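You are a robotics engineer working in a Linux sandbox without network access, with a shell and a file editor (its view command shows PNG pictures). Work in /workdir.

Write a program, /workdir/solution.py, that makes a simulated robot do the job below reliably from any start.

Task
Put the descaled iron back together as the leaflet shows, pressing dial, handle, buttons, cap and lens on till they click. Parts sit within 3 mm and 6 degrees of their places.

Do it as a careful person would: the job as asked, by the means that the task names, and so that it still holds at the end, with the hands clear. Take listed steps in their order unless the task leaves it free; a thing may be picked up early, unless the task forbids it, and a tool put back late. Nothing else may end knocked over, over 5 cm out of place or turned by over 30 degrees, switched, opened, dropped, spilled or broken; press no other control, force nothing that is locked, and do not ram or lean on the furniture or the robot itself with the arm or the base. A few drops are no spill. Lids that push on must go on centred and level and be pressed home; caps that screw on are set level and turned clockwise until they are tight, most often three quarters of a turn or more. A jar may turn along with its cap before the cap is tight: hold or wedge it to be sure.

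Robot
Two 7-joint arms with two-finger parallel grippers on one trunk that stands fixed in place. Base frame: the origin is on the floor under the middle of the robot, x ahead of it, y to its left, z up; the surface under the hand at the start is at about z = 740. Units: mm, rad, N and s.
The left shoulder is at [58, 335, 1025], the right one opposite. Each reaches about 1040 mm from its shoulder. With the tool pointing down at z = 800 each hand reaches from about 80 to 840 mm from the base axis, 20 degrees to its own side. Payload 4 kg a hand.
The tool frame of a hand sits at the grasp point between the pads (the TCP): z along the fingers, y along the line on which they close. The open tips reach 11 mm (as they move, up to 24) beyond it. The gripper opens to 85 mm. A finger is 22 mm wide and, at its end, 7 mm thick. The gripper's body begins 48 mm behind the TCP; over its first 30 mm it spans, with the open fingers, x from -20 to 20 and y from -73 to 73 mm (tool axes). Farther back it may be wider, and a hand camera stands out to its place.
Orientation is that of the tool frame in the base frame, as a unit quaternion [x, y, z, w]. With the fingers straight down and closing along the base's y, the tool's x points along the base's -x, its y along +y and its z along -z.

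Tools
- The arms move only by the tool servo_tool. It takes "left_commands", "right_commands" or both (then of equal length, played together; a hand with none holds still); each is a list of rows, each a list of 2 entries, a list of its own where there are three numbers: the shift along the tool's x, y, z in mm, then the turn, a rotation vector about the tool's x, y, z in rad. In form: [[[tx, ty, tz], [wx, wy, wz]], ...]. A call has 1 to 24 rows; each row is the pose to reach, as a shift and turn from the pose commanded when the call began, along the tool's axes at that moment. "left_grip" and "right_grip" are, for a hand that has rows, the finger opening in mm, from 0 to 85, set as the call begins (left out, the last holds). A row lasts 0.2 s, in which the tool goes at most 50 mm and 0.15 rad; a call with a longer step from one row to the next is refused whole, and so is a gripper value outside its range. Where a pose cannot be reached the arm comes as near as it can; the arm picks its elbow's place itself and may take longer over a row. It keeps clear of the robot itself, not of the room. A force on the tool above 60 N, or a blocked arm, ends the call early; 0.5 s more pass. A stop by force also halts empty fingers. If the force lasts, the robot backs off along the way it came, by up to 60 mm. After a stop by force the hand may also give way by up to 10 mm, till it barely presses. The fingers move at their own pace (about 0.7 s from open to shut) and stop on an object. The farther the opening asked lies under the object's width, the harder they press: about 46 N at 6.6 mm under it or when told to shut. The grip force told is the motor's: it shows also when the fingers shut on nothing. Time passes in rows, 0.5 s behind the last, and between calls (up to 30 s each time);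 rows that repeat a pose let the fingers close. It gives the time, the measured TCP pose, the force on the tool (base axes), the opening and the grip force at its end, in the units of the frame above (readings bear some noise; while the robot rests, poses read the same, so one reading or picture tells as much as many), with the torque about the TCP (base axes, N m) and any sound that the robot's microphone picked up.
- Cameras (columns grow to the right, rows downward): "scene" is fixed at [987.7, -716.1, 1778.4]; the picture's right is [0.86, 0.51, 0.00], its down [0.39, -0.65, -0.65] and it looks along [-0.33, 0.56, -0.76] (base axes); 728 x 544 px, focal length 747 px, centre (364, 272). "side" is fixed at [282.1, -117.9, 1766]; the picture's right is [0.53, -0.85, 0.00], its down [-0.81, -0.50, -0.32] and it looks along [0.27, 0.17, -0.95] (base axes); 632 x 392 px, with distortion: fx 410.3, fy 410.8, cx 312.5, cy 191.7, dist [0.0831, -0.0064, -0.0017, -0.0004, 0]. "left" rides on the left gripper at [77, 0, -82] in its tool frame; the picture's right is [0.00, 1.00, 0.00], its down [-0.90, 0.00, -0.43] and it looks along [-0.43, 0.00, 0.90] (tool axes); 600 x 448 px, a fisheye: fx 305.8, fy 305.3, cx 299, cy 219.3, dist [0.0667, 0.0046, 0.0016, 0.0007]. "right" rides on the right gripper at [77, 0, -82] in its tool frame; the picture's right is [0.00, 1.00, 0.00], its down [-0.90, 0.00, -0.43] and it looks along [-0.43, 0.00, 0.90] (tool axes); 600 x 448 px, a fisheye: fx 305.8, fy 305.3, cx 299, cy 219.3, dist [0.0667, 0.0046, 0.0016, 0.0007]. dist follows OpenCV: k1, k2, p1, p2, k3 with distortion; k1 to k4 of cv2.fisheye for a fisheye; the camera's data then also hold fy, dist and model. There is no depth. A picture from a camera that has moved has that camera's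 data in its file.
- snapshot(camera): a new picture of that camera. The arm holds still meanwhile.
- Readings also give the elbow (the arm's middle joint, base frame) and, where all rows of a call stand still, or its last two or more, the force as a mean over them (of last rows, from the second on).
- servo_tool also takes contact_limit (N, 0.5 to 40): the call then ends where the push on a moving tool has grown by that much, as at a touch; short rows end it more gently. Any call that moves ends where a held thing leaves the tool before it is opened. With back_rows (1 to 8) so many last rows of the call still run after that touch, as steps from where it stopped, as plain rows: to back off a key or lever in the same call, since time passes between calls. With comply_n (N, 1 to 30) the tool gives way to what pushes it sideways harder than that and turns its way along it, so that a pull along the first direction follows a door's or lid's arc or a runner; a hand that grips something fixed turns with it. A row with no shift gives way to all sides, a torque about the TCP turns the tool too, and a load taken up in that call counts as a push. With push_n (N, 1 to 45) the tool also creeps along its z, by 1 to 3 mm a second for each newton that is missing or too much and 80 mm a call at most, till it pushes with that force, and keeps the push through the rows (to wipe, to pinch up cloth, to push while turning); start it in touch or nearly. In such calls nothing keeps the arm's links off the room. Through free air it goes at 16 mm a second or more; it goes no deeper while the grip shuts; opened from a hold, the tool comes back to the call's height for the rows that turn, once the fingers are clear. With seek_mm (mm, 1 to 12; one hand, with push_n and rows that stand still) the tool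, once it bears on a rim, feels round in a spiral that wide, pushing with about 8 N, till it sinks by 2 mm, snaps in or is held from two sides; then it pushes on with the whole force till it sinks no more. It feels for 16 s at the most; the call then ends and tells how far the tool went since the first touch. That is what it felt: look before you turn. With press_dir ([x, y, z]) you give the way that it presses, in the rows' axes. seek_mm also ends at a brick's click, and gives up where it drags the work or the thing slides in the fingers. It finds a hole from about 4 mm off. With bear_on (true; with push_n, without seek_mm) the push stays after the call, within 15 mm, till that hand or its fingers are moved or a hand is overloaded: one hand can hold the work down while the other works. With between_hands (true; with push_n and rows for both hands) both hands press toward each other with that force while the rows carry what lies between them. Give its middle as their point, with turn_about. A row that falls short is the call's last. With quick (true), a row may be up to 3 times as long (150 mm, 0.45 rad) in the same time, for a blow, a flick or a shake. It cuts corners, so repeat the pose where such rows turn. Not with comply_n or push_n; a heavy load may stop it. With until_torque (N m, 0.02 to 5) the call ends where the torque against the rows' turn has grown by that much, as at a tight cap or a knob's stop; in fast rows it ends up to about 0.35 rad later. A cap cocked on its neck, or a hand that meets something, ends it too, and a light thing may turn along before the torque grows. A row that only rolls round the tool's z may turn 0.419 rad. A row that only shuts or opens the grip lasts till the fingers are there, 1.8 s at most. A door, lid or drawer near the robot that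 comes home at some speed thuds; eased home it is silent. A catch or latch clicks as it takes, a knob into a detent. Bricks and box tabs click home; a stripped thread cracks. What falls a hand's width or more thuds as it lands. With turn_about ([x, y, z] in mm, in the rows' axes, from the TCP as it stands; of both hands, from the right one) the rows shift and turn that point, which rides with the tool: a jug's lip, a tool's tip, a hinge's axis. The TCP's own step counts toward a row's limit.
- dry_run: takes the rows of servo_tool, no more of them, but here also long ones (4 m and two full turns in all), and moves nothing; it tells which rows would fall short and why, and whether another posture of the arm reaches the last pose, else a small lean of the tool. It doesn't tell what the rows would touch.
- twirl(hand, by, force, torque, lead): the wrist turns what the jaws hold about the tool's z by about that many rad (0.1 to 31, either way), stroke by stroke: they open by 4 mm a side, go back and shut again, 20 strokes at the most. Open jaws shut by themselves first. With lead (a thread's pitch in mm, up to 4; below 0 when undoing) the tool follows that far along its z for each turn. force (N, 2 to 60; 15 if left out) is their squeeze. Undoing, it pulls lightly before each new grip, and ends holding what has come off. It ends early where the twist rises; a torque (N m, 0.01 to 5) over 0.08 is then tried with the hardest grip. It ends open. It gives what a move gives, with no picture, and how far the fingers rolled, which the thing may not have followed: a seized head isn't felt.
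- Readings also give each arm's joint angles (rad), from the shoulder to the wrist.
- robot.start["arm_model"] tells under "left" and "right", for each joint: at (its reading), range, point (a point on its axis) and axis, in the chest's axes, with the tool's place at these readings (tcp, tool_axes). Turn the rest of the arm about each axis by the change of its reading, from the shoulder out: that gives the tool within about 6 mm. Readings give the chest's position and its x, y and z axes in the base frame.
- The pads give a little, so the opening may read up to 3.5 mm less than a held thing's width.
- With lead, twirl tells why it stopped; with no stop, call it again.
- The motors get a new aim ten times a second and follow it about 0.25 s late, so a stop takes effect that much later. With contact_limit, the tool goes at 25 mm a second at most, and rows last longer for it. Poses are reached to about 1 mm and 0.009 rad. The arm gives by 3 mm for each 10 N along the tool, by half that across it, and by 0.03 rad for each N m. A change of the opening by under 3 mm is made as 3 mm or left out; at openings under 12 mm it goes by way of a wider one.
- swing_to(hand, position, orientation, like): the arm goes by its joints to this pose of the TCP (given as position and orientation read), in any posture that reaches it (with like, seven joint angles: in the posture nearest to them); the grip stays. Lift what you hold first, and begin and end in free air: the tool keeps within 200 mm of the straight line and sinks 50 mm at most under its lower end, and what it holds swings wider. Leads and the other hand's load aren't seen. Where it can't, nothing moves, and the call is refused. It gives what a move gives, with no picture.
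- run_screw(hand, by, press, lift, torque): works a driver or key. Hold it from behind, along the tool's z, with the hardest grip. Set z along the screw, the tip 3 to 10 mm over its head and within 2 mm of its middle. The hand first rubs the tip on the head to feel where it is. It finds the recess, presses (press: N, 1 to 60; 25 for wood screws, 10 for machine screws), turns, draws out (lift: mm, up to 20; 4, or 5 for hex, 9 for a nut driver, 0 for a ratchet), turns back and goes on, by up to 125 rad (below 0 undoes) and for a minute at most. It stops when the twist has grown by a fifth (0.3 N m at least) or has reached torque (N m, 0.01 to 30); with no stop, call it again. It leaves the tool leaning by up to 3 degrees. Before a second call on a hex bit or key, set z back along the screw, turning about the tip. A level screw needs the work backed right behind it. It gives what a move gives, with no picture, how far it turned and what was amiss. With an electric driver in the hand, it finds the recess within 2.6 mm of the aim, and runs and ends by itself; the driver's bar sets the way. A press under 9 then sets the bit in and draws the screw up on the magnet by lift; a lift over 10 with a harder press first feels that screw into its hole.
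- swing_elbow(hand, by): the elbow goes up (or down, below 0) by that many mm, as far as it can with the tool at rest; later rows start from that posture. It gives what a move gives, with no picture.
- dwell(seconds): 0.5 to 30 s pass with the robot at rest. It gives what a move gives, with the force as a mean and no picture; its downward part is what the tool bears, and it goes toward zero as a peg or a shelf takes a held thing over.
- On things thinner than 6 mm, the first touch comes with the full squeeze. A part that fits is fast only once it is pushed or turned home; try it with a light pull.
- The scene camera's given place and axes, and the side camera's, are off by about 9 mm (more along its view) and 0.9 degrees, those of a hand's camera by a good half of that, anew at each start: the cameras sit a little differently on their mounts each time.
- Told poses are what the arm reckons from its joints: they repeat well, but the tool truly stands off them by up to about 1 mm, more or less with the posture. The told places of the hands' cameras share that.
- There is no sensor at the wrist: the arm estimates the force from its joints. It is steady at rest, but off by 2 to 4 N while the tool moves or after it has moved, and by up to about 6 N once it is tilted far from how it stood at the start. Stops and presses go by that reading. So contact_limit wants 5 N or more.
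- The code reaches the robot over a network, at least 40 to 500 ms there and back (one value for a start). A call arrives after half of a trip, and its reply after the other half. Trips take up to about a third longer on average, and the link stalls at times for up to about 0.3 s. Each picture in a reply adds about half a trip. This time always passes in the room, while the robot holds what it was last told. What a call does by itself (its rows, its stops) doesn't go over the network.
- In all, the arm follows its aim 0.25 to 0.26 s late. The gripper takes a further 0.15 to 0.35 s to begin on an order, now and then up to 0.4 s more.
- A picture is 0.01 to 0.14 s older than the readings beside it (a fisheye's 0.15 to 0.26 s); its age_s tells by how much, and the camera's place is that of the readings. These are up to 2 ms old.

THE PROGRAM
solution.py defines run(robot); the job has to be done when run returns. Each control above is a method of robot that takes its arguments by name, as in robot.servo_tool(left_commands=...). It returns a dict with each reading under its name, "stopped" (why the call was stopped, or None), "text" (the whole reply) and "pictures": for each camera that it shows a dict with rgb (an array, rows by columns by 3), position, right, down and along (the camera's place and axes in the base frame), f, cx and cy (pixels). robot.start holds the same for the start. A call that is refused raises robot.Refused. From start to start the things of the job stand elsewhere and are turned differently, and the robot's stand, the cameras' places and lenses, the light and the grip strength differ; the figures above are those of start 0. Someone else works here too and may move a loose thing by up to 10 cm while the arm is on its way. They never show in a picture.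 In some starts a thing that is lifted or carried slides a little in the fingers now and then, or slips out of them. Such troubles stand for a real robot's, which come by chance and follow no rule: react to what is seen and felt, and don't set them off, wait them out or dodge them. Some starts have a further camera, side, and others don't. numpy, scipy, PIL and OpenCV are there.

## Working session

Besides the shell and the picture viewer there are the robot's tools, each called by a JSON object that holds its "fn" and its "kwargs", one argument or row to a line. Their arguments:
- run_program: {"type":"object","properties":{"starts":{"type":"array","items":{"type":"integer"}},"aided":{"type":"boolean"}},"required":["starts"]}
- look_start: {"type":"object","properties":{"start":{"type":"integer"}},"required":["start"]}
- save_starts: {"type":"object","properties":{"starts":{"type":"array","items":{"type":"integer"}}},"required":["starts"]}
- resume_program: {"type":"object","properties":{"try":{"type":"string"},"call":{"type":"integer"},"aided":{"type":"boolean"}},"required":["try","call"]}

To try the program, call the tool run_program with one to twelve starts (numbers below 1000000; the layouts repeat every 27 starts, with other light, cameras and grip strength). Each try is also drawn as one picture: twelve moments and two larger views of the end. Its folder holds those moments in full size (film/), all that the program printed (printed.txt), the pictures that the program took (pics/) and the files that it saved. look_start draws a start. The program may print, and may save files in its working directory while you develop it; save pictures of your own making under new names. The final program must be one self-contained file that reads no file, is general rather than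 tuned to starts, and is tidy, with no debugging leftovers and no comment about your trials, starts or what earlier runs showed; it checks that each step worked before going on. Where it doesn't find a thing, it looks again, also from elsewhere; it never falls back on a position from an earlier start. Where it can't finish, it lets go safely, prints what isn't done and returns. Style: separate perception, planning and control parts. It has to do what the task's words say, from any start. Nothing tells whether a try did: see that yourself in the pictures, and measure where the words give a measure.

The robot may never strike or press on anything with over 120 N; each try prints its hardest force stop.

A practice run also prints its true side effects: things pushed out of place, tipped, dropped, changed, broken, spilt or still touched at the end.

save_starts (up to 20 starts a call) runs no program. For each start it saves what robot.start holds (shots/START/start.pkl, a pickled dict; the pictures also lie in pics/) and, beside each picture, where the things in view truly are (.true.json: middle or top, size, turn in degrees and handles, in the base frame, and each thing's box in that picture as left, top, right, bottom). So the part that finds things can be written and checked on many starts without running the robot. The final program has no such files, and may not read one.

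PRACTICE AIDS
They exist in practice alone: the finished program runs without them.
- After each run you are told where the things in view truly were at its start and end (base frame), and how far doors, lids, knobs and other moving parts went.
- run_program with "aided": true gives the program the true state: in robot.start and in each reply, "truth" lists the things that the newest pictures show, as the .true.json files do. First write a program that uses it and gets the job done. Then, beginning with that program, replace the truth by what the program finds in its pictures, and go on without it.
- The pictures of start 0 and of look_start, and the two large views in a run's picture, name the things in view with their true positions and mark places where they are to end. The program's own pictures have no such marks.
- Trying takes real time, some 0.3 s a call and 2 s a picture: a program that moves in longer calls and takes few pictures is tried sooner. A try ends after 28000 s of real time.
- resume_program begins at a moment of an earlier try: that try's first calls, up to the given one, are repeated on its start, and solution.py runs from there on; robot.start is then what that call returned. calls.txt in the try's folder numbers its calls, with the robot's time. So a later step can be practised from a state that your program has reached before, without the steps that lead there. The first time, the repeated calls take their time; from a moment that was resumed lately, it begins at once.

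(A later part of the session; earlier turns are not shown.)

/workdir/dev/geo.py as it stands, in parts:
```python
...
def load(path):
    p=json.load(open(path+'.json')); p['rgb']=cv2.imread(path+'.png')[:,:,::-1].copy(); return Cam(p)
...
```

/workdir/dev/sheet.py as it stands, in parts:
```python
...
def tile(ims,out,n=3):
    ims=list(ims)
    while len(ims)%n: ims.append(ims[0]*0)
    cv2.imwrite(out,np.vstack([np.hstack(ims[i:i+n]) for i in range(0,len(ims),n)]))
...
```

```bash
cd /workdir; cat dev/eng.py; cat dev/base.py; cat dev/geo.py; cat dev/sheet.py
```

```text
exec(open('/workdir/src/10_geometry.py').read())
import pickle
np.set_printoptions(suppress=True,linewidth=170,precision=2)
NOM=frame((77,0,-82),rot_y(np.radians(-25.5))@np.array([[0,-1,0],[1,0,0],[0,0,1.]]))
class View:
    def __init__(s,p,hand,w=85.2):
        u,_,vt=np.linalg.svd(np.array([p['right'],p['down'],p['along']]).T)
        s.tool=frame(p['position'],u@vt)@inverse(NOM); s.hand=hand; s.w=w; s.rgb=p['rgb']
        s.f=np.array([p['f'],p['fy']]); s.c=np.array([p['cx'],p['cy']]); s.k=p['dist']
        s.lab=cv2.GaussianBlur(cv2.cvtColor(s.rgb.astype('f4')/255,cv2.COLOR_RGB2Lab),(0,0),0.6)
    def project(s,q):
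        r=np.hypot(q[...,0],q[...,1]); th=np.arctan2(r,q[...,2]); t2=th*th; k=s.k
        d=th*(1+t2*(k[0]+t2*(k[1]+t2*(k[2]+t2*k[3]))))/np.maximum(r,1e-9)
        return q[...,:2]*d[...,None]*s.f+s.c
def match(v,T,sh,idx,R):
    q=apply(T,sh.points[idx]); uv=v.project(q); t=unit(v.project(q+sh.tangents[idx]@T[:3,:3].T*0.1)-uv); n=np.c_[-t[:,1],t[:,0]]
    ss=np.arange(-R-1,R+1.01,0.5); prof=0
    for k in (-1.5,0,1.5):
        g=(uv[:,None]+ss[None,:,None]*n[:,None]+k*t[:,None]).astype('f4')
        prof=prof+cv2.remap(v.lab,g[...,0],g[...,1],cv2.INTER_CUBIC,borderMode=cv2.BORDER_REPLICATE)/3
    g=np.linalg.norm(prof[:,2:]-prof[:,:-2],axis=2); s1=ss[2:-2]; c=g[:,1:-1]
    sc=np.where((c>=g[:,:-2])&(c>g[:,2:]),c*np.exp(-0.5*(s1/(0.7*R))**2),0); j=sc.argmax(1); i=np.arange(len(j))
    a,b,cc=g[i,j],g[i,j+1],g[i,j+2]; off=s1[j]+0.25*(a-cc)/np.minimum(a-2*b+cc,-1e-6)
    w=np.clip((b-1.5)/5,0,1)*(sc[i,j]>0)*(uv>3).all(1)*(uv<[596,444]).all(1)
    return n,(uv*n).sum(1)+np.clip(off,-R,R),w
def tipz(w): return 11+13*np.sqrt(max(0,1-(w/85.2)**2)) 
def hand_block(w):
    t=tipz(w); S=[]
    for sy in (1,-1):
        def box(x,y0,y1): return slab(-x,x,abs(y1-y0))+[0,sy*(y0+y1)/2]
        S.append(Solid(box(11,w/2,w/2+16),t-38,t,box(11,w/2,w/2+7)))
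        S.append(Solid(box(21,5,45+w/3),-60,t-30,box(20,w/2+2,w/2+40)))
    S.append(Solid(slab(-38,38,76),-120,-48))
    return Shape(S,spacing=50)
import numpy as np, pickle, time
from scipy.spatial.transform import Rotation as Rot
def down(yaw, tilt=0.0):
    return Rot.from_euler('z',yaw,degrees=True).as_matrix()@Rot.from_euler('y',-tilt,degrees=True).as_matrix()@np.diag([-1.,1,-1])
class Arm:
    def __init__(s,robot,hand):
        s.robot=robot; s.hand=hand; s.last=robot.start; s.sync(); s.log=[]
    def sync(s):
        s.p=np.array(s.last[s.hand+'_position'],float); s.R=Rot.from_quat(s.last[s.hand+'_orientation']).as_matrix()
    def move(s,p,R=None,grip=None,step=40,hold=1,**kw):
        R=s.R if R is None else R; p=np.array(p,float)
        while True:
            d=s.R.T@(p-s.p); w=Rot.from_matrix(s.R.T@R).as_rotvec()
            n=max(1,int(np.ceil(max(np.linalg.norm(d)/step,np.linalg.norm(w)/0.14))))
            m=min(n,24-hold)
            rows=[[list(d*(i+1)/n),list(w*(i+1)/n)] for i in range(m)]
            if m==n: rows+=[rows[-1]]*hold
            a={s.hand+'_commands':rows}
            if grip is not None: a[s.hand+'_grip']=grip
            s.last=s.robot.servo_tool(**a,**kw); s.sync()
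            if s.last['stopped']:
                print('stopped',s.last['stopped']); return s.last
            if m==n:
                if np.linalg.norm(s.p-p)>3: print('short',p,s.p,s.last['text'][-300:])
                return s.last
    def shot(s,name):
        s.robot.dwell(seconds=0.5)
        r=s.robot.snapshot(camera=s.hand); p=r['pictures'][s.hand]
        s.log.append((name,p,s.last[s.hand+'_position'],s.last[s.hand+'_orientation'],s.last[s.hand+'_joint angles'],s.hand))
    def swing(s,p,R):
        q=best_ik(s.hand,p,R)
        if q is None: return None
        try: s.last=s.robot.swing_to(hand=s.hand,position=[float(v) for v in p],orientation=[float(v) for v in Rot.from_matrix(R).as_quat()],like=[float(v) for v in q])
        except s.robot.Refused as e:
            print('refused',e); return None
        s.sync(); return q
def Rz(a): c,s=np.cos(a),np.sin(a); return np.array([[c,-s,0],[s,c,0],[0,0,1]])
def Ry(a): c,s=np.cos(a),np.sin(a); return np.array([[c,0,s],[0,1,0],[-s,0,c]])
def ik(hand,p,R,sw):
    p=np.array(p,float)
    if hand=='right':
        M=np.diag([1.,-1,1]); p=M@p; R=M@R@M
    a,b=420.8,314.3; S=np.array([58,335,1025.]); W=p-309.5*R[:,2]; d=W-S; L=np.linalg.norm(d)
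    if L>728: return None
    d/=L; al=np.arccos((a*a+L*L-b*b)/(2*a*L)); n=np.array([0,0,1.])-d*d[2]; n/=np.linalg.norm(n)
    n=n*np.cos(sw)+np.cross(n,d)*np.sin(sw)
    u=d*np.cos(al)+n*np.sin(al); f=(W-S-a*u)/b
    q1=-np.arctan2(u[1],u[0]); q2=np.arccos(u[2]); R2=Rz(-q1)@Ry(q2); t=R2.T@f
    q3=np.arctan2(t[1],t[0]); q4=np.arccos(t[2]); R4=R2@Rz(q3)@Ry(q4); t=R4.T@R[:,2]
    q5=np.arctan2(t[1],t[0]); q6=np.arccos(t[2]); t=(R4@Rz(q5)@Ry(q6)).T@R[:,0]
    return np.array([q1,q2,q3,q4,q5,q6,np.arctan2(-t[1],-t[0])])
def best_ik(hand,p,R):
    for sw in (0,0.3,-0.3,0.6,-0.6,0.9,-0.9):
        q=ik(hand,p,R,sw)
        if q is not None and abs(q[6])<2.85 and q[5]<1.95 and q[3]<2.45: return q
import numpy as np, json, cv2, pickle
class Cam:
    def __init__(s,p):
        s.pos=np.array(p['position'],float)
        R=np.array([p['right'],p['down'],p['along']],float).T
        u,_,vt=np.linalg.svd(R); s.R=u@vt
        s.fx=p['f']; s.fy=p.get('fy',p['f']); s.cx=p['cx']; s.cy=p['cy']
        s.model=p.get('model'); s.dist=np.array(p.get('dist',[0,0,0,0,0]),float)
        s.rgb=p.get('rgb')
        s.K=np.array([[s.fx,0,s.cx],[0,s.fy,s.cy],[0,0,1]])
    def project(s,P):
        q=(np.asarray(P,float)-s.pos)@s.R
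        if s.model=='fisheye':
            r=np.hypot(q[...,0],q[...,1]); th=np.arctan2(r,q[...,2]); t2=th*th; k=s.dist
            d=th*(1+t2*(k[0]+t2*(k[1]+t2*(k[2]+t2*k[3]))))/np.maximum(r,1e-9)
            x,y=q[...,0]*d,q[...,1]*d
        else:
            x,y=q[...,0]/q[...,2],q[...,1]/q[...,2]
            k1,k2,p1,p2,k3=s.dist; r2=x*x+y*y; g=1+r2*(k1+r2*(k2+r2*k3))
            x,y=x*g+2*p1*x*y+p2*(r2+2*x*x),y*g+p1*(r2+2*y*y)+2*p2*x*y
        return np.stack([s.fx*x+s.cx,s.fy*y+s.cy],-1)
    def ray(s,uv):
        uv=np.asarray(uv,float).reshape(-1,1,2)
        if s.model=='fisheye':
            x=(uv[:,0,0]-s.cx)/s.fx; y=(uv[:,0,1]-s.cy)/s.fy; d=np.hypot(x,y); th=d.copy(); k=s.dist
            for _ in range(20):
                t2=th*th; th=d/(1+t2*(k[0]+t2*(k[1]+t2*(k[2]+t2*k[3]))))
            g=np.sin(th)/np.maximum(d,1e-9); q=np.c_[x*g,y*g,np.cos(th)]
        else:
            n=cv2.undistortPoints(uv,s.K,s.dist)[:,0]; q=np.c_[n,np.ones(len(n))]; q/=np.linalg.norm(q,axis=1)[:,None]
        return q@s.R.T
    def onz(s,uv,z):
        d=s.ray(uv); return s.pos+d*((z-s.pos[2])/d[:,2])[:,None]
def load(path):
    p=json.load(open(path+'.json')); p['rgb']=cv2.imread(path+'.png')[:,:,::-1].copy(); return Cam(p)
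def tri(cams,uvs):
    A=np.zeros((3,3));b=np.zeros(3)
    for c,uv in zip(cams,uvs):
        d=c.ray(uv)[0]; M=np.eye(3)-np.outer(d,d); A+=M; b+=M@c.pos
    return np.linalg.solve(A,b)
import cv2,numpy as np,pickle,sys
sys.path.insert(0,'/workdir/dev')
from geo import *
def tile(ims,out,n=3):
    ims=list(ims)
    while len(ims)%n: ims.append(ims[0]*0)
    cv2.imwrite(out,np.vstack([np.hstack(ims[i:i+n]) for i in range(0,len(ims),n)]))
def persp(c,P,half,size=400):
    "virtual upright pinhole view centred on P"
    d=np.array(P,float)-c.pos; D=np.linalg.norm(d); d/=D; r=np.cross(d,[0,0,1.]); r/=np.linalg.norm(r); dn=np.cross(d,r)
    g=(np.arange(size)-size/2+.5)*2*half/size; X,Y=np.meshgrid(g,g)
    uv=c.project(np.array(P)+X[...,None]*r+Y[...,None]*dn).astype('f4')
    return cv2.remap(c.rgb[:,:,::-1],uv[...,0],uv[...,1],cv2.INTER_CUBIC)
```

```bash
cd /workdir; cat dev/fitm.py; cat dev/e5.py
```

```text
import sys; sys.path.insert(0,'/workdir/dev')
from eng import *
from sheet import tile
L,T=pickle.load(open('/workdir/runs/006_start13/log.pkl','rb'))
D={}
for t in T: D.setdefault(t['name'].split()[-1],t)
V=[View(l[1],l[5],float(l[0][4:]) if l[0][:4]=='grip' else 85.2) for l in L]
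def cyl(d,z0,z1,x=0,y=0,d1=None): return Solid(circle(d,x,y),z0,z1,None if d1 is None else circle(d1,x,y))
M={}
def model(name,**P):
    def deco(f): M[name]=(f,P); return f
    return deco
@model('skirt',b0=-110,n0=114,w0=110,b1=-107.5,n1=110,w1=104,p=2.9,r=4,h=16,rx=-89.7,ry=16,dh=7.8,fx=8.2,ds=17,px0=-56.5,px1=-18,pw=28.6)
def _(b0,n0,w0,b1,n1,w1,p,r,h,rx,ry,dh,fx,ds,px0,px1,pw):
    return Shape([Solid(bow(b0,n0,w0,p,r),0,h,bow(b1,n1,w1,p,r))],[rim(o,h) for o in (circle(dh,rx,ry),circle(dh,rx,-ry),circle(dh,fx),circle(ds,50.2),slab(px0,px1,pw))])
@model('soleplate',b0=-113,n0=118,w0=112,h0=4,b1=-109,n1=110,w1=102,p=2.9,r=4,h=16,rx=-91.7,ry=16,dp=6.5,fx=6.2,ds=17,px0=-58.5,px1=-20,pw=27)
def _(b0,n0,w0,h0,b1,n1,w1,p,r,h,rx,ry,dp,fx,ds,px0,px1,pw):
    return Shape([Solid(bow(b0,n0,w0,p,r),0,h0),Solid(bow(b1,n1,w1,p,r),h0,h)]+[cyl(dp,h,43,x,y) for x,y in ((rx,ry),(rx,-ry),(fx,0))],[rim(o,h) for o in (circle(ds,48.2),slab(px0,px1,pw))])
@model('handle',b=-86,f=86,wr=46,wf=48,wb=30,x1=-54,x2=16,x3=64,wn=28,r=7,h0=14,h=24,ins=0.7,py=12.5,dp=9,rx=70.5,dr=16.5,lx=-70,dl=6)
def _(b,f,wr,wf,wb,x1,x2,x3,wn,r,h0,h,ins,py,dp,rx,dr,lx,dl):
    S=[]
    for z0,z1,i in ((0,h0,0),(h0,h,ins)):
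        S+=[Solid(mirrored([(x1+7,wb/2-i),(x1-2,wr/2-i),(b+i,wr/2-i)],r*0.7),z0,z1),Solid(slab(x1,x2,wb-2*i),z0,z1),Solid(mirrored([(f-i,wn/2-i),(x3,wf/2-i),(x2+2,wf/2-i),(x2-6,wb/2-i)],r*0.7),z0,z1)]
    return Shape(S+[cyl(dl,h,29.5,lx)],[rim(o,h) for o in (circle(dp,41,py),circle(dp,41,-py),circle(dr,rx))])
@model('tank',b0=-160,n0=54,w0=100,cut=-51,r=2,h0=13,ins=1.5,h1=19,tb=-51,tx=-1,tf=17,tw=47,tn=27,tr=4,h=54,py=12,dp=13.3,rx=4.8,dr=8.7,nx=35,dn=13,hn=27,di=8)
def _(b0,n0,w0,cut,r,h0,ins,h1,tb,tx,tf,tw,tn,tr,h,py,dp,rx,dr,nx,dn,hn,di):
    return Shape([Solid(bow(b0,n0,w0,2.75,r,cut),0,h0),Solid(bow(b0,n0-2*ins,w0-2*ins,2.75,r,cut),h0,h1),Solid(mirrored([(tf,tn/2),(tx,tw/2),(tb,tw/2)],tr),h1,h),cyl(dn,h1,hn,nx)],[rim(circle(dp,-23.9,py),h),rim(circle(dp,-23.9,-py),h),rim(circle(dr,rx),h),rim(circle(di,nx),hn)])
@model('rest',w0=95,r=6,h0=14,b1=-18,f1=17,w1=91,h1=34,b2=-17,f2=14,w2=48,tb=-17,tf=14,tw=45,h=55,kb=-9,kf=7,kw=21,kh=65)
def _(w0,r,h0,b1,f1,w1,h1,b2,f2,w2,tb,tf,tw,h,kb,kf,kw,kh):
    return Shape([Solid(slab(-19,19,w0,r),0,h0),Solid(slab(b1,f1,w1,r*0.7),h0,h1,slab(b2,f2,w2,1)),Solid(slab(tb,tf,tw,1),h1,h),Solid(slab(kb,kf,kw,0.5),h,kh)])
@model('thermostat',l=36,w=26,r=3,h0=14,l1=31,w1=20,r1=2,h1=20,dc=12,h2=27,ds=6,h=37)
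def _(l,w,r,h0,l1,w1,r1,h1,dc,h2,ds,h):
    return Shape([Solid(slab(-l/2,l/2,w,r),0,h0),Solid(slab(-l1/2,l1/2,w1,r1),h0,h1),cyl(dc,h1,h2),cyl(ds,h2,h)],spacing=1.5)
@model('seal',d=16,h=31.5,di=6)
def _(d,h,di): return Shape([cyl(d,0,h)],[rim(circle(di),32)],spacing=1.5)
@model('lens',d=16,h=13)
def _(d,h): return Shape([cyl(d,0,h)],spacing=1.5)
@model('button',d=18,h=14)
def _(d,h): return Shape([cyl(d,0,h)],spacing=1.5)
@model('cap',d=21,h=16)
def _(d,h): return Shape([cyl(d,0,h)],spacing=1.5)
@model('dial',d=53,h=15)
def _(d,h): return Shape([Solid(circle(d,sides=40),0,h)])
@model('pump',d=12,h0=34,ds=7.5,h=67,bw=30,bh=22)
def _(d,h0,ds,h,bw,bh): return Shape([cyl(d,bh,h0),cyl(ds,h0,h),Solid(slab(-bw/2,bw/2,bw,3),6,bh)],spacing=1.5)
@model('rod',d0=14,d=16,h0=54,ds=7,h=104,bw=30,bh=40)
def _(d0,d,h0,ds,h,bw,bh): return Shape([cyl(d0,h0,h,d1=d),cyl(ds,bh,h0),Solid(slab(-bw/2,bw/2,bw,3),6,bh)],spacing=1.5)
@model('pads',x=11,t=9.5,l=37,th=1.7,g=0.5,gt=5,x2=11)
def _(x,t,l,th,g,gt,x2):
    return Shape([Solid(slab(-x,x,th)+[0,s*(42.6+g+th/2)],t-l,t) for s in (1,-1)]+[Solid(slab(x2-6,x2,gt)+[0,s*(42.6+g+th+gt/2)],t-l,t) for s in (1,-1)],spacing=1)
import os
ST='/workdir/dev/fit.pkl'
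if os.path.exists(ST): X=pickle.load(open(ST,'rb'))
else:
    he=pickle.load(open('/workdir/dev/he13.pkl','rb')); X={}
    for h in he:
        for i in range(6): X[h,i]=he[h][i]
    for n,t in D.items():
        for i,v in enumerate((*t['centre'][:2],np.radians(t['yaw']))): X['pose',n,i]=v
    X['table']=740.
    X['pose','skirt',1]-=1;X['pose','skirt',2]+=np.radians(1.3);X['pose','handle',2]+=np.radians(.9);X['pose','soleplate',2]+=np.radians(1);X['pose','soleplate',0]-=.7
    p=rot_z(np.radians(-105))@[0,1.3,0]; X['pose','tank',0]+=p[0];X['pose','tank',1]+=p[1]
for n,(f,P) in M.items():
    for k,v in P.items(): X.setdefault((n,k),float(v))
def shape(n,X): f,P=M[n]; return f(**{k:X[n,k] for k in P})
def c_from_o(n,i,X):
    v=V[i]; m=NOM@twist([X[v.hand,k] for k in range(6)])
    if n=='pads': return inverse(m)@twist([X.get((v.hand,10+k),0) for k in range(6)])
    t=shifted(v.tool,*[X.get(('view',i,k),0) for k in range(3)])
    return inverse(t@m)@level(X['pose',n,0],X['pose',n,1],X['table'],X['pose',n,2])
HB=hand_block(85.2)
def visible(n,i,sh,X):
    Tm=c_from_o(n,i,X); idx=sh.seen_from(inverse(Tm)[:3,3])
    if n!='pads':
        m=inverse(c_from_o('pads',i,X)); idx=idx[~HB.hides(apply(m@Tm,sh.points[idx]),m[:3,3],1.5)]
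    else:
        P=sh.points[idx]; f1=((inverse(Tm)[:3,3]-P)*sh.first[idx]).sum(1)>0; f2=((inverse(Tm)[:3,3]-P)*sh.second[idx]).sum(1)>0
        idx=idx[((sh.owner[idx]>=2)&(P[:,0]>9)&(P[:,2]>-22))|((sh.owner[idx]<2)&(f1!=f2)&(P[:,0]<7)&(abs(P[:,1])<43.2+X['pads','g'])&~((P[:,0]<-6)&(P[:,2]>5)))]
    return idx
def views(n): return [i for i,l in enumerate(L) if l[0]==n] if n!='pads' else [2,7,9,10,17,52,53,58,65,68,72]
def solve(names,free,Rs,sig):
    X0=dict(X)
    for R in Rs:
        sh={n:shape(n,X) for n in names}; sh2={}
        for k in free:
            if k[0] in M: sh2[k]=shape(k[0],{**X,k:X[k]+1e-4})
        A=[];b=[];W=[]
        for n in names:
            for i in views(n):
                idx=visible(n,i,sh[n],X); Tm=c_from_o(n,i,X); v=V[i]
                if len(idx)==0: continue
                nn,tg,w=match(v,Tm,sh[n],idx,R); f=lambda Tm,s:(v.project(apply(Tm,s.points[idx]))*nn).sum(1)
                f0=f(Tm,sh[n]); J=np.zeros((len(idx),len(free)))
                for j,k in enumerate(free):
                    if k[0]==n:
                        if len(sh2[k].points)==len(sh[n].points): J[:,j]=(f(Tm,sh2[k])-f0)/1e-4
                    elif k=='table' or k[0]==v.hand or k[:2]==('pose',n) or k[:2]==('view',i): J[:,j]=(f(c_from_o(n,i,{**X,k:X[k]+1e-5}),sh[n])-f0)/1e-5
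                if abs(J).max()>1e4: J[abs(J)>1e4]=0
                A.append(J);b.append(tg-f0);W.append(w)
        A=np.vstack(A);b=np.concatenate(b);W=np.concatenate(W); d=np.zeros(len(free))
        s=np.array([sig(k) for k in free]); pr=np.array([(0 if k[0]=='view' else X0[k])-X[k] for k in free])
        for it in range(6):
            w=W/(1+((b-A@d)/max(0.4,R/5))**2)
            d=np.linalg.solve(A.T@(A*w[:,None])+np.diag(1/s**2),A.T@(w*b)+pr/s**2)
        for k,x in zip(free,d): X[k]+=x
        print(R,len(b),round(np.median(abs((b-A@d)[W>0.5])),3),end=' | ')
    print()
def sig(k):
    if k[0] in HANDS: return 5 if k[1]<3 else .02
    if k[0]=='pose': return 3 if k[2]<2 else .03
    if k[0]=='view': return 0.03
    return 0.5
def pose_keys(n): return [('pose',n,i) for i in range(3)] if n!='pads' else []
def dim_keys(n): return [(n,k) for k in M[n][1]]
def show(n): print(n,' '.join('%s=%.1f'%(k,X[n,k]) if k!='p' else 'p=%.2f'%X[n,k] for k in M[n][1]),'' if n=='pads' else np.array([X['pose',n,0],X['pose',n,1],np.degrees(X['pose',n,2])]))
def draw(n,i,size=450):
    sh=shape(n,X); idx=visible(n,i,sh,X); uv=V[i].project(apply(c_from_o(n,i,X),sh.points[idx])); lo,hi=uv.min(0),uv.max(0); c=(lo+hi)/2; s=size/((hi-lo).max()*1.15)
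    im=cv2.warpAffine(V[i].rgb[:,:,::-1],np.array([[s,0,size/2-s*c[0]],[0,s,size/2-s*c[1]]]),(size,size),flags=cv2.INTER_CUBIC)
    for u in (uv-c)*s+size/2: cv2.circle(im,tuple((u*16).round().astype(int)),14,(255,0,255),-1,cv2.LINE_AA,4)
    cv2.putText(im,str(i),(5,20),0,0.6,(0,0,255),2); return im
def save(): pickle.dump(X,open(ST,'wb'))
HE=[(h,i) for h in HANDS for i in range(6)]
def run(robot):
    np.set_printoptions(suppress=True,precision=2,linewidth=150)
    L=Arm(robot,'left'); Rr=Arm(robot,'right'); Rr.move([380,-480,1080])
    M=Ry(np.radians(-25.5))@np.array([[0,-1,0],[1,0,0],[0,0,1.]])
    def campose():
        p=robot.snapshot(camera='left')['pictures']['left']; R=np.array([p['right'],p['down'],p['along']]).T@M.T
        return p['position']-R@[77,0,-82],R
    L.move([560,120,900],down(90),hold=2)
    p0,R0=campose(); tot=np.zeros(6); t0=L.p.copy()
    for s in ([.3,0,0,0,0,0],[.3,0,0,0,0,0],[.3,0,0,0,0,0],[-.3,0,0,0,0,0],[-.6,0,0,0,0,0],[0,.4,0,0,0,0],[0,-.4,0,0,0,0],[0,0,20,0,0,0],[0,0,-20,0,0,0],[0,0,0,0,0,.003],[0,0,0,0,0,.003],[0,0,0,0,0,-.006],[0,0,0,.005,0,0],[0,0,0,-.005,0,0],[30,0,0,0,0,0],[-30,0,0,0,0,0],[0,0,0,0,0,0]):
        r=robot.servo_tool(left_commands=[[s[:3],s[3:]]]); tot+=s; p,R=campose()
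        print(s,'cam',R0.T@(p-p0)-tot[:3],1000*(Rot.from_matrix(R0.T@R).as_rotvec()-tot[3:]),'told',R0.T@(r['left_position']-t0)-tot[:3],r['left_contact_force'])
    L.last=r; L.sync()
    for y in (180,270,340):
        r=L.move(L.p,down(y)); print(y,r['left_joint angles'],r['left_elbow'])
    r=robot.swing_elbow(hand='left',by=200); print(r['text']); L.last=r; L.sync()
    r=L.move(L.p,down(270.6)); print(r['left_joint angles'])
    c=np.array([564.17,304.9,0])+Rz(np.radians(.62))@[-83.2,0,0]
    L.move(c+[0,0,900],grip=62); L.move(c+[0,0,790]); L.shot('pre'); L.move(c+[0,0,756-9+19.5],step=10); L.shot('at')
    r=L.move(L.p,grip=0,hold=4); print(r['text']); L.shot('shut')
    r=L.move(L.p+[0,0,60],step=10); print(r['text']); L.shot('up'); robot.snapshot(camera='scene')
    r=robot.dwell(seconds=2); print(r['text'], r['truth'])
    L.move(L.p+[-30,0,60]); L.move(L.p+[30,0,-60]); L.shot('up2')
    r=L.move(L.p-[0,0,59],step=10); r=L.move(L.p,grip=60,hold=3); L.move(L.p+[0,0,100])
    pickle.dump(L.log,open('log.pkl','wb'))
```

View /workdir/start0/pics/000_scene.png

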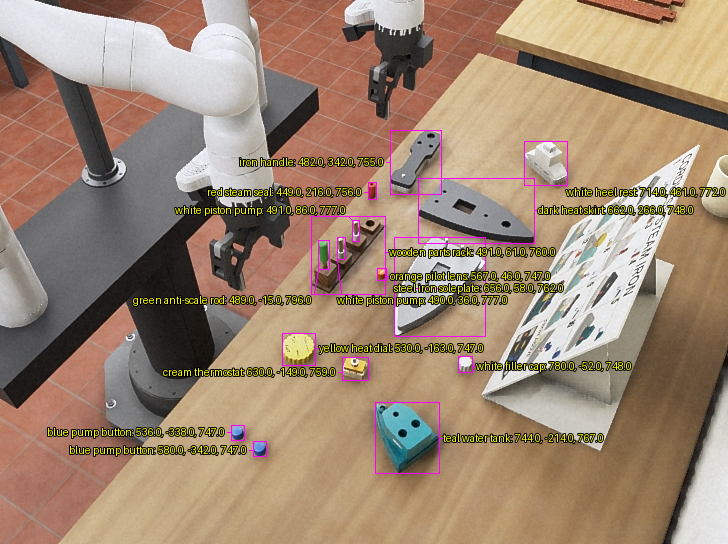

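```bash
cd /workdir; ls v shots/0 shots/0/pics runs/007_start13 runs/007_start13/pics; python3 - <<'E'
import json,glob,pickle
import numpy as np
for s in range(14):
    T={}
    for f in glob.glob(f'shots/{s}/pics/*.true.json'):
        d=json.load(open(f))
        d=d if isinstance(d,list) else d.get('things',d)
        for t in d: T.setdefault(t['name']+str(np.round(t['centre'][:2])) if 'centre' in t else t['name'],t)
    st=pickle.load(open(f'shots/{s}/start.pkl','rb'))
    print(s,list(st['pictures']),st['left_position'],st['right_position'])
    print('   ','; '.join('%s %d,%d,%d'%(t['name'].split()[-1],*t['centre'][:2],t.get('yaw',0)) for t in T.values() if 'centre' in t))
    if s==0:
        for t in T.values(): print(t)
E
```

```text
runs/007_start13:
calls.txt
film
film.png
log.pkl
pics
printed.txt
solution.py

runs/007_start13/pics:
000_left.json
000_left.png
000_right.json
000_right.png
000_scene.json
000_scene.png
000_side.json
000_side.png
004_left.json
004_left.png
006_left.json
006_left.png
008_left.json
008_left.png
010_left.json
010_left.png
012_left.json
012_left.png
014_left.json
014_left.png
017_left.json
017_left.png
019_left.json
019_left.png
021_left.json
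021_left.png
023_left.json
023_left.png
025_left.json
025_left.png
027_left.json
027_left.png
030_left.json
030_left.png
032_left.json
032_left.png
034_left.json
034_left.png
036_left.json
036_left.png
038_left.json
038_left.png
040_left.json
040_left.png
052_left.json
052_left.png
056_left.json
056_left.png
059_left.json
059_left.png
063_left.json
063_left.png
064_scene.json
064_scene.png
070_left.json
070_left.png

shots/0:
pics
start.pkl

shots/0/pics:
000_left.json
000_left.png
000_left.true.json
000_right.json
000_right.png
000_right.true.json
000_scene.json
000_scene.png
000_scene.true.json
000_side.json
000_side.png
000_side.true.json

v:
a.png
b.png
c.png
0 ['scene', 'right', 'left', 'side'] [504.4, 202.0, 1006.6] [506.1, -198.2, 988.2]
    soleplate 656,58,-92; thermostat 630,-149,-167; seal 449,216,25; skirt 662,266,-2; tank 744,-214,159; rest 714,461,-117; pump 491,86,-91; pump 490,36,-91; rod 489,-15,-91; dial 530,-163,136; handle 482,342,94; button 580,-342,-123; button 536,-338,68; cap 780,-52,98; lens 567,46,-121; rack 491,61,-91
{'name': 'steel iron soleplate', 'centre': [656.0, 58.0, 762.0], 'size': [226.0, 112.0, 44.0], 'yaw': -92.0, 'tilt': 0, 'foot_top_z': [740.0, 784.0], 'box': [283, 130, 365, 190]}
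{'name': 'cream thermostat', 'centre': [630.0, -149.0, 759.0], 'size': [36.0, 26.0, 38.0], 'yaw': -167.0, 'tilt': 0, 'foot_top_z': [740.0, 778.0], 'box': [389, 206, 400, 220]}
{'name': 'red steam seal', 'centre': [449.0, 216.0, 756.0], 'size': [16.0, 16.0, 32.0], 'yaw': 25.0, 'tilt': 0, 'foot_top_z': [740.0, 772.0], 'box': [231, 193, 239, 202]}
{'name': 'dark heat skirt', 'centre': [662.0, 266.0, 748.0], 'size': [220.0, 110.0, 16.0], 'yaw': -2.0, 'tilt': 0, 'foot_top_z': [740.0, 756.0], 'box': [226, 96, 290, 169]}
{'name': 'teal water tank', 'centre': [744.0, -214.0, 767.0], 'size': [102.0, 79.0, 54.0], 'yaw': 159.0, 'tilt': 0, 'foot_top_z': [740.0, 794.0], 'box': [420, 167, 452, 204]}
{'name': 'white heel rest', 'centre': [714.0, 461.0, 772.0], 'size': [38.0, 95.0, 65.0], 'yaw': -117.0, 'tilt': 0, 'foot_top_z': [740.0, 805.0], 'box': [230, 68, 236, 80]}
{'name': 'white piston pump', 'centre': [491.0, 86.0, 777.0], 'size': [12.0, 12.0, 62.0], 'yaw': -91.0, 'tilt': 0, 'foot_top_z': [746.0, 808.0], 'box': [283, 203, 289, 212]}
{'name': 'white piston pump', 'centre': [490.0, 36.0, 777.0], 'size': [12.0, 12.0, 62.0], 'yaw': -91.0, 'tilt': 0, 'foot_top_z': [746.0, 808.0], 'box': [300, 214, 305, 223]}
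{'name': 'green anti-scale rod', 'centre': [489.0, -15.0, 796.0], 'size': [16.0, 16.0, 100.0], 'yaw': -91.0, 'tilt': 1, 'foot_top_z': [746.0, 846.0], 'box': [317, 219, 324, 231]}
{'name': 'yellow heat dial', 'centre': [530.0, -163.0, 747.0], 'size': [54.0, 54.0, 15.0], 'yaw': 136.0, 'tilt': 0, 'foot_top_z': [740.0, 755.0], 'box': [367, 238, 387, 261]}
{'name': 'iron handle', 'centre': [482.0, 342.0, 755.0], 'size': [172.0, 48.0, 30.0], 'yaw': 94.0, 'tilt': 0, 'foot_top_z': [740.0, 770.0], 'box': [171, 143, 236, 186]}
{'name': 'blue pump button', 'centre': [580.0, -342.0, 747.0], 'size': [18.0, 18.0, 15.0], 'yaw': -123.0, 'tilt': 0, 'foot_top_z': [740.0, 755.0], 'box': [448, 267, 459, 276]}
{'name': 'blue pump button', 'centre': [536.0, -338.0, 747.0], 'size': [18.0, 18.0, 15.0], 'yaw': 68.0, 'tilt': 0, 'foot_top_z': [740.0, 755.0], 'box': [439, 282, 449, 291]}
{'name': 'white filler cap', 'centre': [780.0, -52.0, 748.0], 'size': [22.0, 22.0, 16.0], 'yaw': 98.0, 'tilt': 0, 'foot_top_z': [740.0, 756.0], 'box': [383, 146, 392, 155]}
{'name': 'orange pilot lens', 'centre': [567.0, 46.0, 747.0], 'size': [16.0, 16.0, 14.0], 'yaw': -121.0, 'tilt': 0, 'foot_top_z': [740.0, 754.0], 'box': [312, 192, 318, 199]}
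{'name': 'wooden parts rack', 'centre': [491.0, 61.0, 760.0], 'size': [190.0, 40.0, 40.0], 'yaw': -91.0, 'tilt': 0, 'foot_top_z': [740.0, 780.0], 'box': [260, 192, 330, 243]}
1 ['scene', 'right', 'left', 'side'] [490.2, 234.9, 1060.6] [453.1, -77.1, 1031.4]
    soleplate 650,113,98; thermostat 562,-108,-128; seal 496,-181,-1; skirt 675,339,-21; tank 728,-80,84; rest 755,494,180; pump 505,135,-90; pump 505,85,-90; rod 505,34,-90; dial 805,-217,-131; handle 506,385,95; button 512,232,33; button 551,118,43; cap 458,159,25; lens 564,-240,150; rack 505,110,-90
2 ['scene', 'right', 'left', 'side'] [484.7, 397.6, 1060.1] [526.3, -133.7, 1018.9]
    soleplate 630,146,102; thermostat 481,-284,66; seal 577,-37,-139; skirt 598,481,88; tank 699,-97,-28; rest 713,422,20; pump 511,88,-89; pump 512,38,-89; rod 513,-13,-89; dial 647,-258,-126; handle 464,509,-103; button 465,-171,-144; button 477,297,52; cap 890,-75,66; lens 461,-62,163; rack 512,63,-89
3 ['scene', 'right', 'left', 'side'] [484.9, 245.3, 1032.3] [427.5, -169.1, 1067.5]
    soleplate 718,99,-81; thermostat 648,-260,99; seal 599,102,18; skirt 682,322,6; tank 537,-299,163; rest 549,469,146; pump 501,61,-106; pump 487,13,-106; rod 474,-36,-106; dial 819,-170,-179; handle 485,315,113; button 581,-49,168; button 743,-74,118; cap 556,182,20; lens 650,-141,-58; rack 494,37,-106
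4 ['scene', 'right', 'left', 'side'] [487.8, 239.0, 1027.3] [500.5, -212.1, 1055.3]
    soleplate 613,102,-111; thermostat 587,-251,70; seal 521,-139,-92; skirt 585,347,7; tank 614,-128,51; rest 533,473,100; pump 366,116,-88; pump 368,66,-88; rod 370,15,-88; dial 492,-211,21; handle 394,363,-95; button 490,190,67; button 401,-224,-170; cap 492,-328,-154; lens 461,-83,164; rack 367,91,-88
5 ['scene', 'right', 'left', 'side'] [445.1, 118.3, 1086.0] [445.9, -310.6, 1088.3]
    soleplate 623,-71,39; thermostat 463,-375,100; seal 465,-207,-12; skirt 616,190,-2; tank 695,-396,-114; rest 573,341,73; pump 458,-12,-96; pump 453,-62,-96; rod 449,-113,-96; dial 587,-415,178; handle 457,174,85; button 390,72,-89; button 588,-276,-74; cap 497,-249,95; lens 537,-251,68; rack 456,-37,-96
6 ['scene', 'right', 'left', 'side'] [513.1, 179.1, 1029.2] [469.9, -273.4, 1052.4]
    soleplate 727,55,-81; thermostat 510,-159,-132; seal 829,68,177; skirt 692,283,-1; tank 642,-198,131; rest 904,328,-26; pump 594,68,-83; pump 600,19,-83; rod 607,-32,-83; dial 596,-315,112; handle 519,318,81; button 672,-342,52; button 622,-422,163; cap 770,-332,116; lens 497,-299,61; rack 597,43,-83
7 ['scene', 'right', 'left', 'side'] [494.8, 224.7, 1048.5] [434.2, -151.1, 1076.4]
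    soleplate 569,86,-25; thermostat 498,-253,170; seal 457,401,39; skirt 574,290,7; tank 571,-84,161; rest 539,423,41; pump 405,135,-90; pump 405,85,-90; rod 405,34,-90; dial 597,-201,-129; handle 382,397,79; button 352,89,-150; button 804,-100,-176; cap 446,-66,-22; lens 501,-168,-106; rack 405,110,-90
8 ['scene', 'right', 'left', 'side'] [449.4, 96.6, 1067.0] [438.2, -321.3, 1054.9]
    soleplate 611,-9,-176; thermostat 492,-220,11; seal 502,-167,-168; skirt 578,165,9; tank 676,-234,11; rest 557,386,-149; pump 435,-65,-81; pump 443,-114,-81; rod 451,-165,-81; dial 565,-289,-23; handle 759,295,-176; button 453,-301,137; button 392,-356,23; cap 555,-372,108; lens 642,-425,71; rack 439,-90,-81
9 ['scene', 'right', 'left', 'side'] [481.9, 250.3, 997.8] [495.0, -225.0, 1032.8]
    soleplate 571,29,145; thermostat 598,-312,87; seal 360,286,5; skirt 548,225,-6; tank 399,-228,-83; rest 609,371,1; pump 376,109,-80; pump 385,60,-80; rod 394,10,-80; dial 506,-128,-95; handle 433,378,-171; button 560,-216,-162; button 731,-244,52; cap 633,-189,-126; lens 549,-272,-80; rack 381,85,-80
10 ['scene', 'right', 'left', 'side'] [419.3, 188.0, 1079.2] [505.5, -199.8, 985.6]
    soleplate 660,81,95; thermostat 474,-304,-121; seal 467,256,-88; skirt 698,309,-11; tank 755,-126,112; rest 650,462,-89; pump 537,114,-86; pump 540,64,-86; rod 544,13,-86; dial 522,-97,-109; handle 516,388,-78; button 460,143,57; button 631,-105,2; cap 623,-171,87; lens 476,79,-92; rack 539,89,-86
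11 ['scene', 'right', 'left', 'side'] [519.5, 160.1, 1012.4] [490.1, -236.9, 1055.6]
    soleplate 631,-41,-99; thermostat 760,-477,18; seal 566,255,-131; skirt 676,165,0; tank 619,-465,-155; rest 707,322,-173; pump 488,64,-92; pump 486,14,-92; rod 484,-37,-92; dial 502,-250,33; handle 456,311,-122; button 464,-166,169; button 601,-238,133; cap 750,-142,-85; lens 820,-326,-91; rack 487,39,-92
12 ['scene', 'right', 'left', 'side'] [494.6, 224.8, 1019.5] [524.0, -142.9, 1034.7]
    soleplate 696,59,87; thermostat 401,-252,-38; seal 601,197,-121; skirt 598,357,-95; tank 546,32,-166; rest 777,359,83; pump 421,71,-82; pump 428,22,-82; rod 436,-29,-82; dial 673,-147,129; handle 493,265,92; button 585,-334,58; button 568,-191,-28; cap 506,-293,31; lens 459,-239,-164; rack 425,47,-82
13 ['scene', 'right', 'left', 'side'] [495.2, 222.8, 1057.1] [443.2, -122.5, 1057.6]
    soleplate 552,119,-94; thermostat 460,-172,-110; seal 451,105,-9; skirt 564,306,0; tank 615,-111,-105; rest 626,452,-12; pump 391,53,-89; pump 392,3,-89; rod 393,-48,-89; dial 700,-229,-11; handle 463,420,13; button 657,17,28; button 598,-312,-51; cap 499,-258,168; lens 407,-222,122; rack 392,28,-89
```

```bash
cd /workdir; python3 - <<'E'
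import sys; sys.path.insert(0,'dev')
from sheet import *
L=pickle.load(open('runs/007_start13/log.pkl','rb'))
tile([l[1]['rgb'][:,:,::-1] for l in L],'v/a.png',3)
tile([cv2.resize(cv2.imread(f'shots/{s}/pics/000_scene.png'),(546,408),interpolation=cv2.INTER_AREA) for s in (1,2,3,5,6,7,8,11,12)],'v/b.png',3)
E
cat runs/007_start13/calls.txt | tail -30 | cut -c1-200
```

```text
35 22.0 s snapshot
36 22.8 s servo_tool
37 22.9 s snapshot
38 26.2 s servo_tool
39 29.4 s servo_tool
40 32.0 s servo_tool
41 33.5 s swing_elbow
42 36.1 s servo_tool
43 38.1 s servo_tool
44 39.5 s servo_tool
45 40.6 s dwell
46 40.7 s snapshot
47 42.2 s servo_tool
48 43.3 s dwell
49 43.4 s snapshot
50 45.6 s servo_tool
51 46.7 s dwell
52 46.8 s snapshot
53 48.8 s servo_tool
54 49.9 s dwell
55 50.0 s snapshot
56 50.2 s snapshot
57 52.8 s dwell
58 54.0 s servo_tool
59 55.2 s servo_tool
60 56.3 s dwell
61 56.4 s snapshot
62 58.5 s servo_tool
63 60.2 s servo_tool
64 61.6 s servo_tool
```

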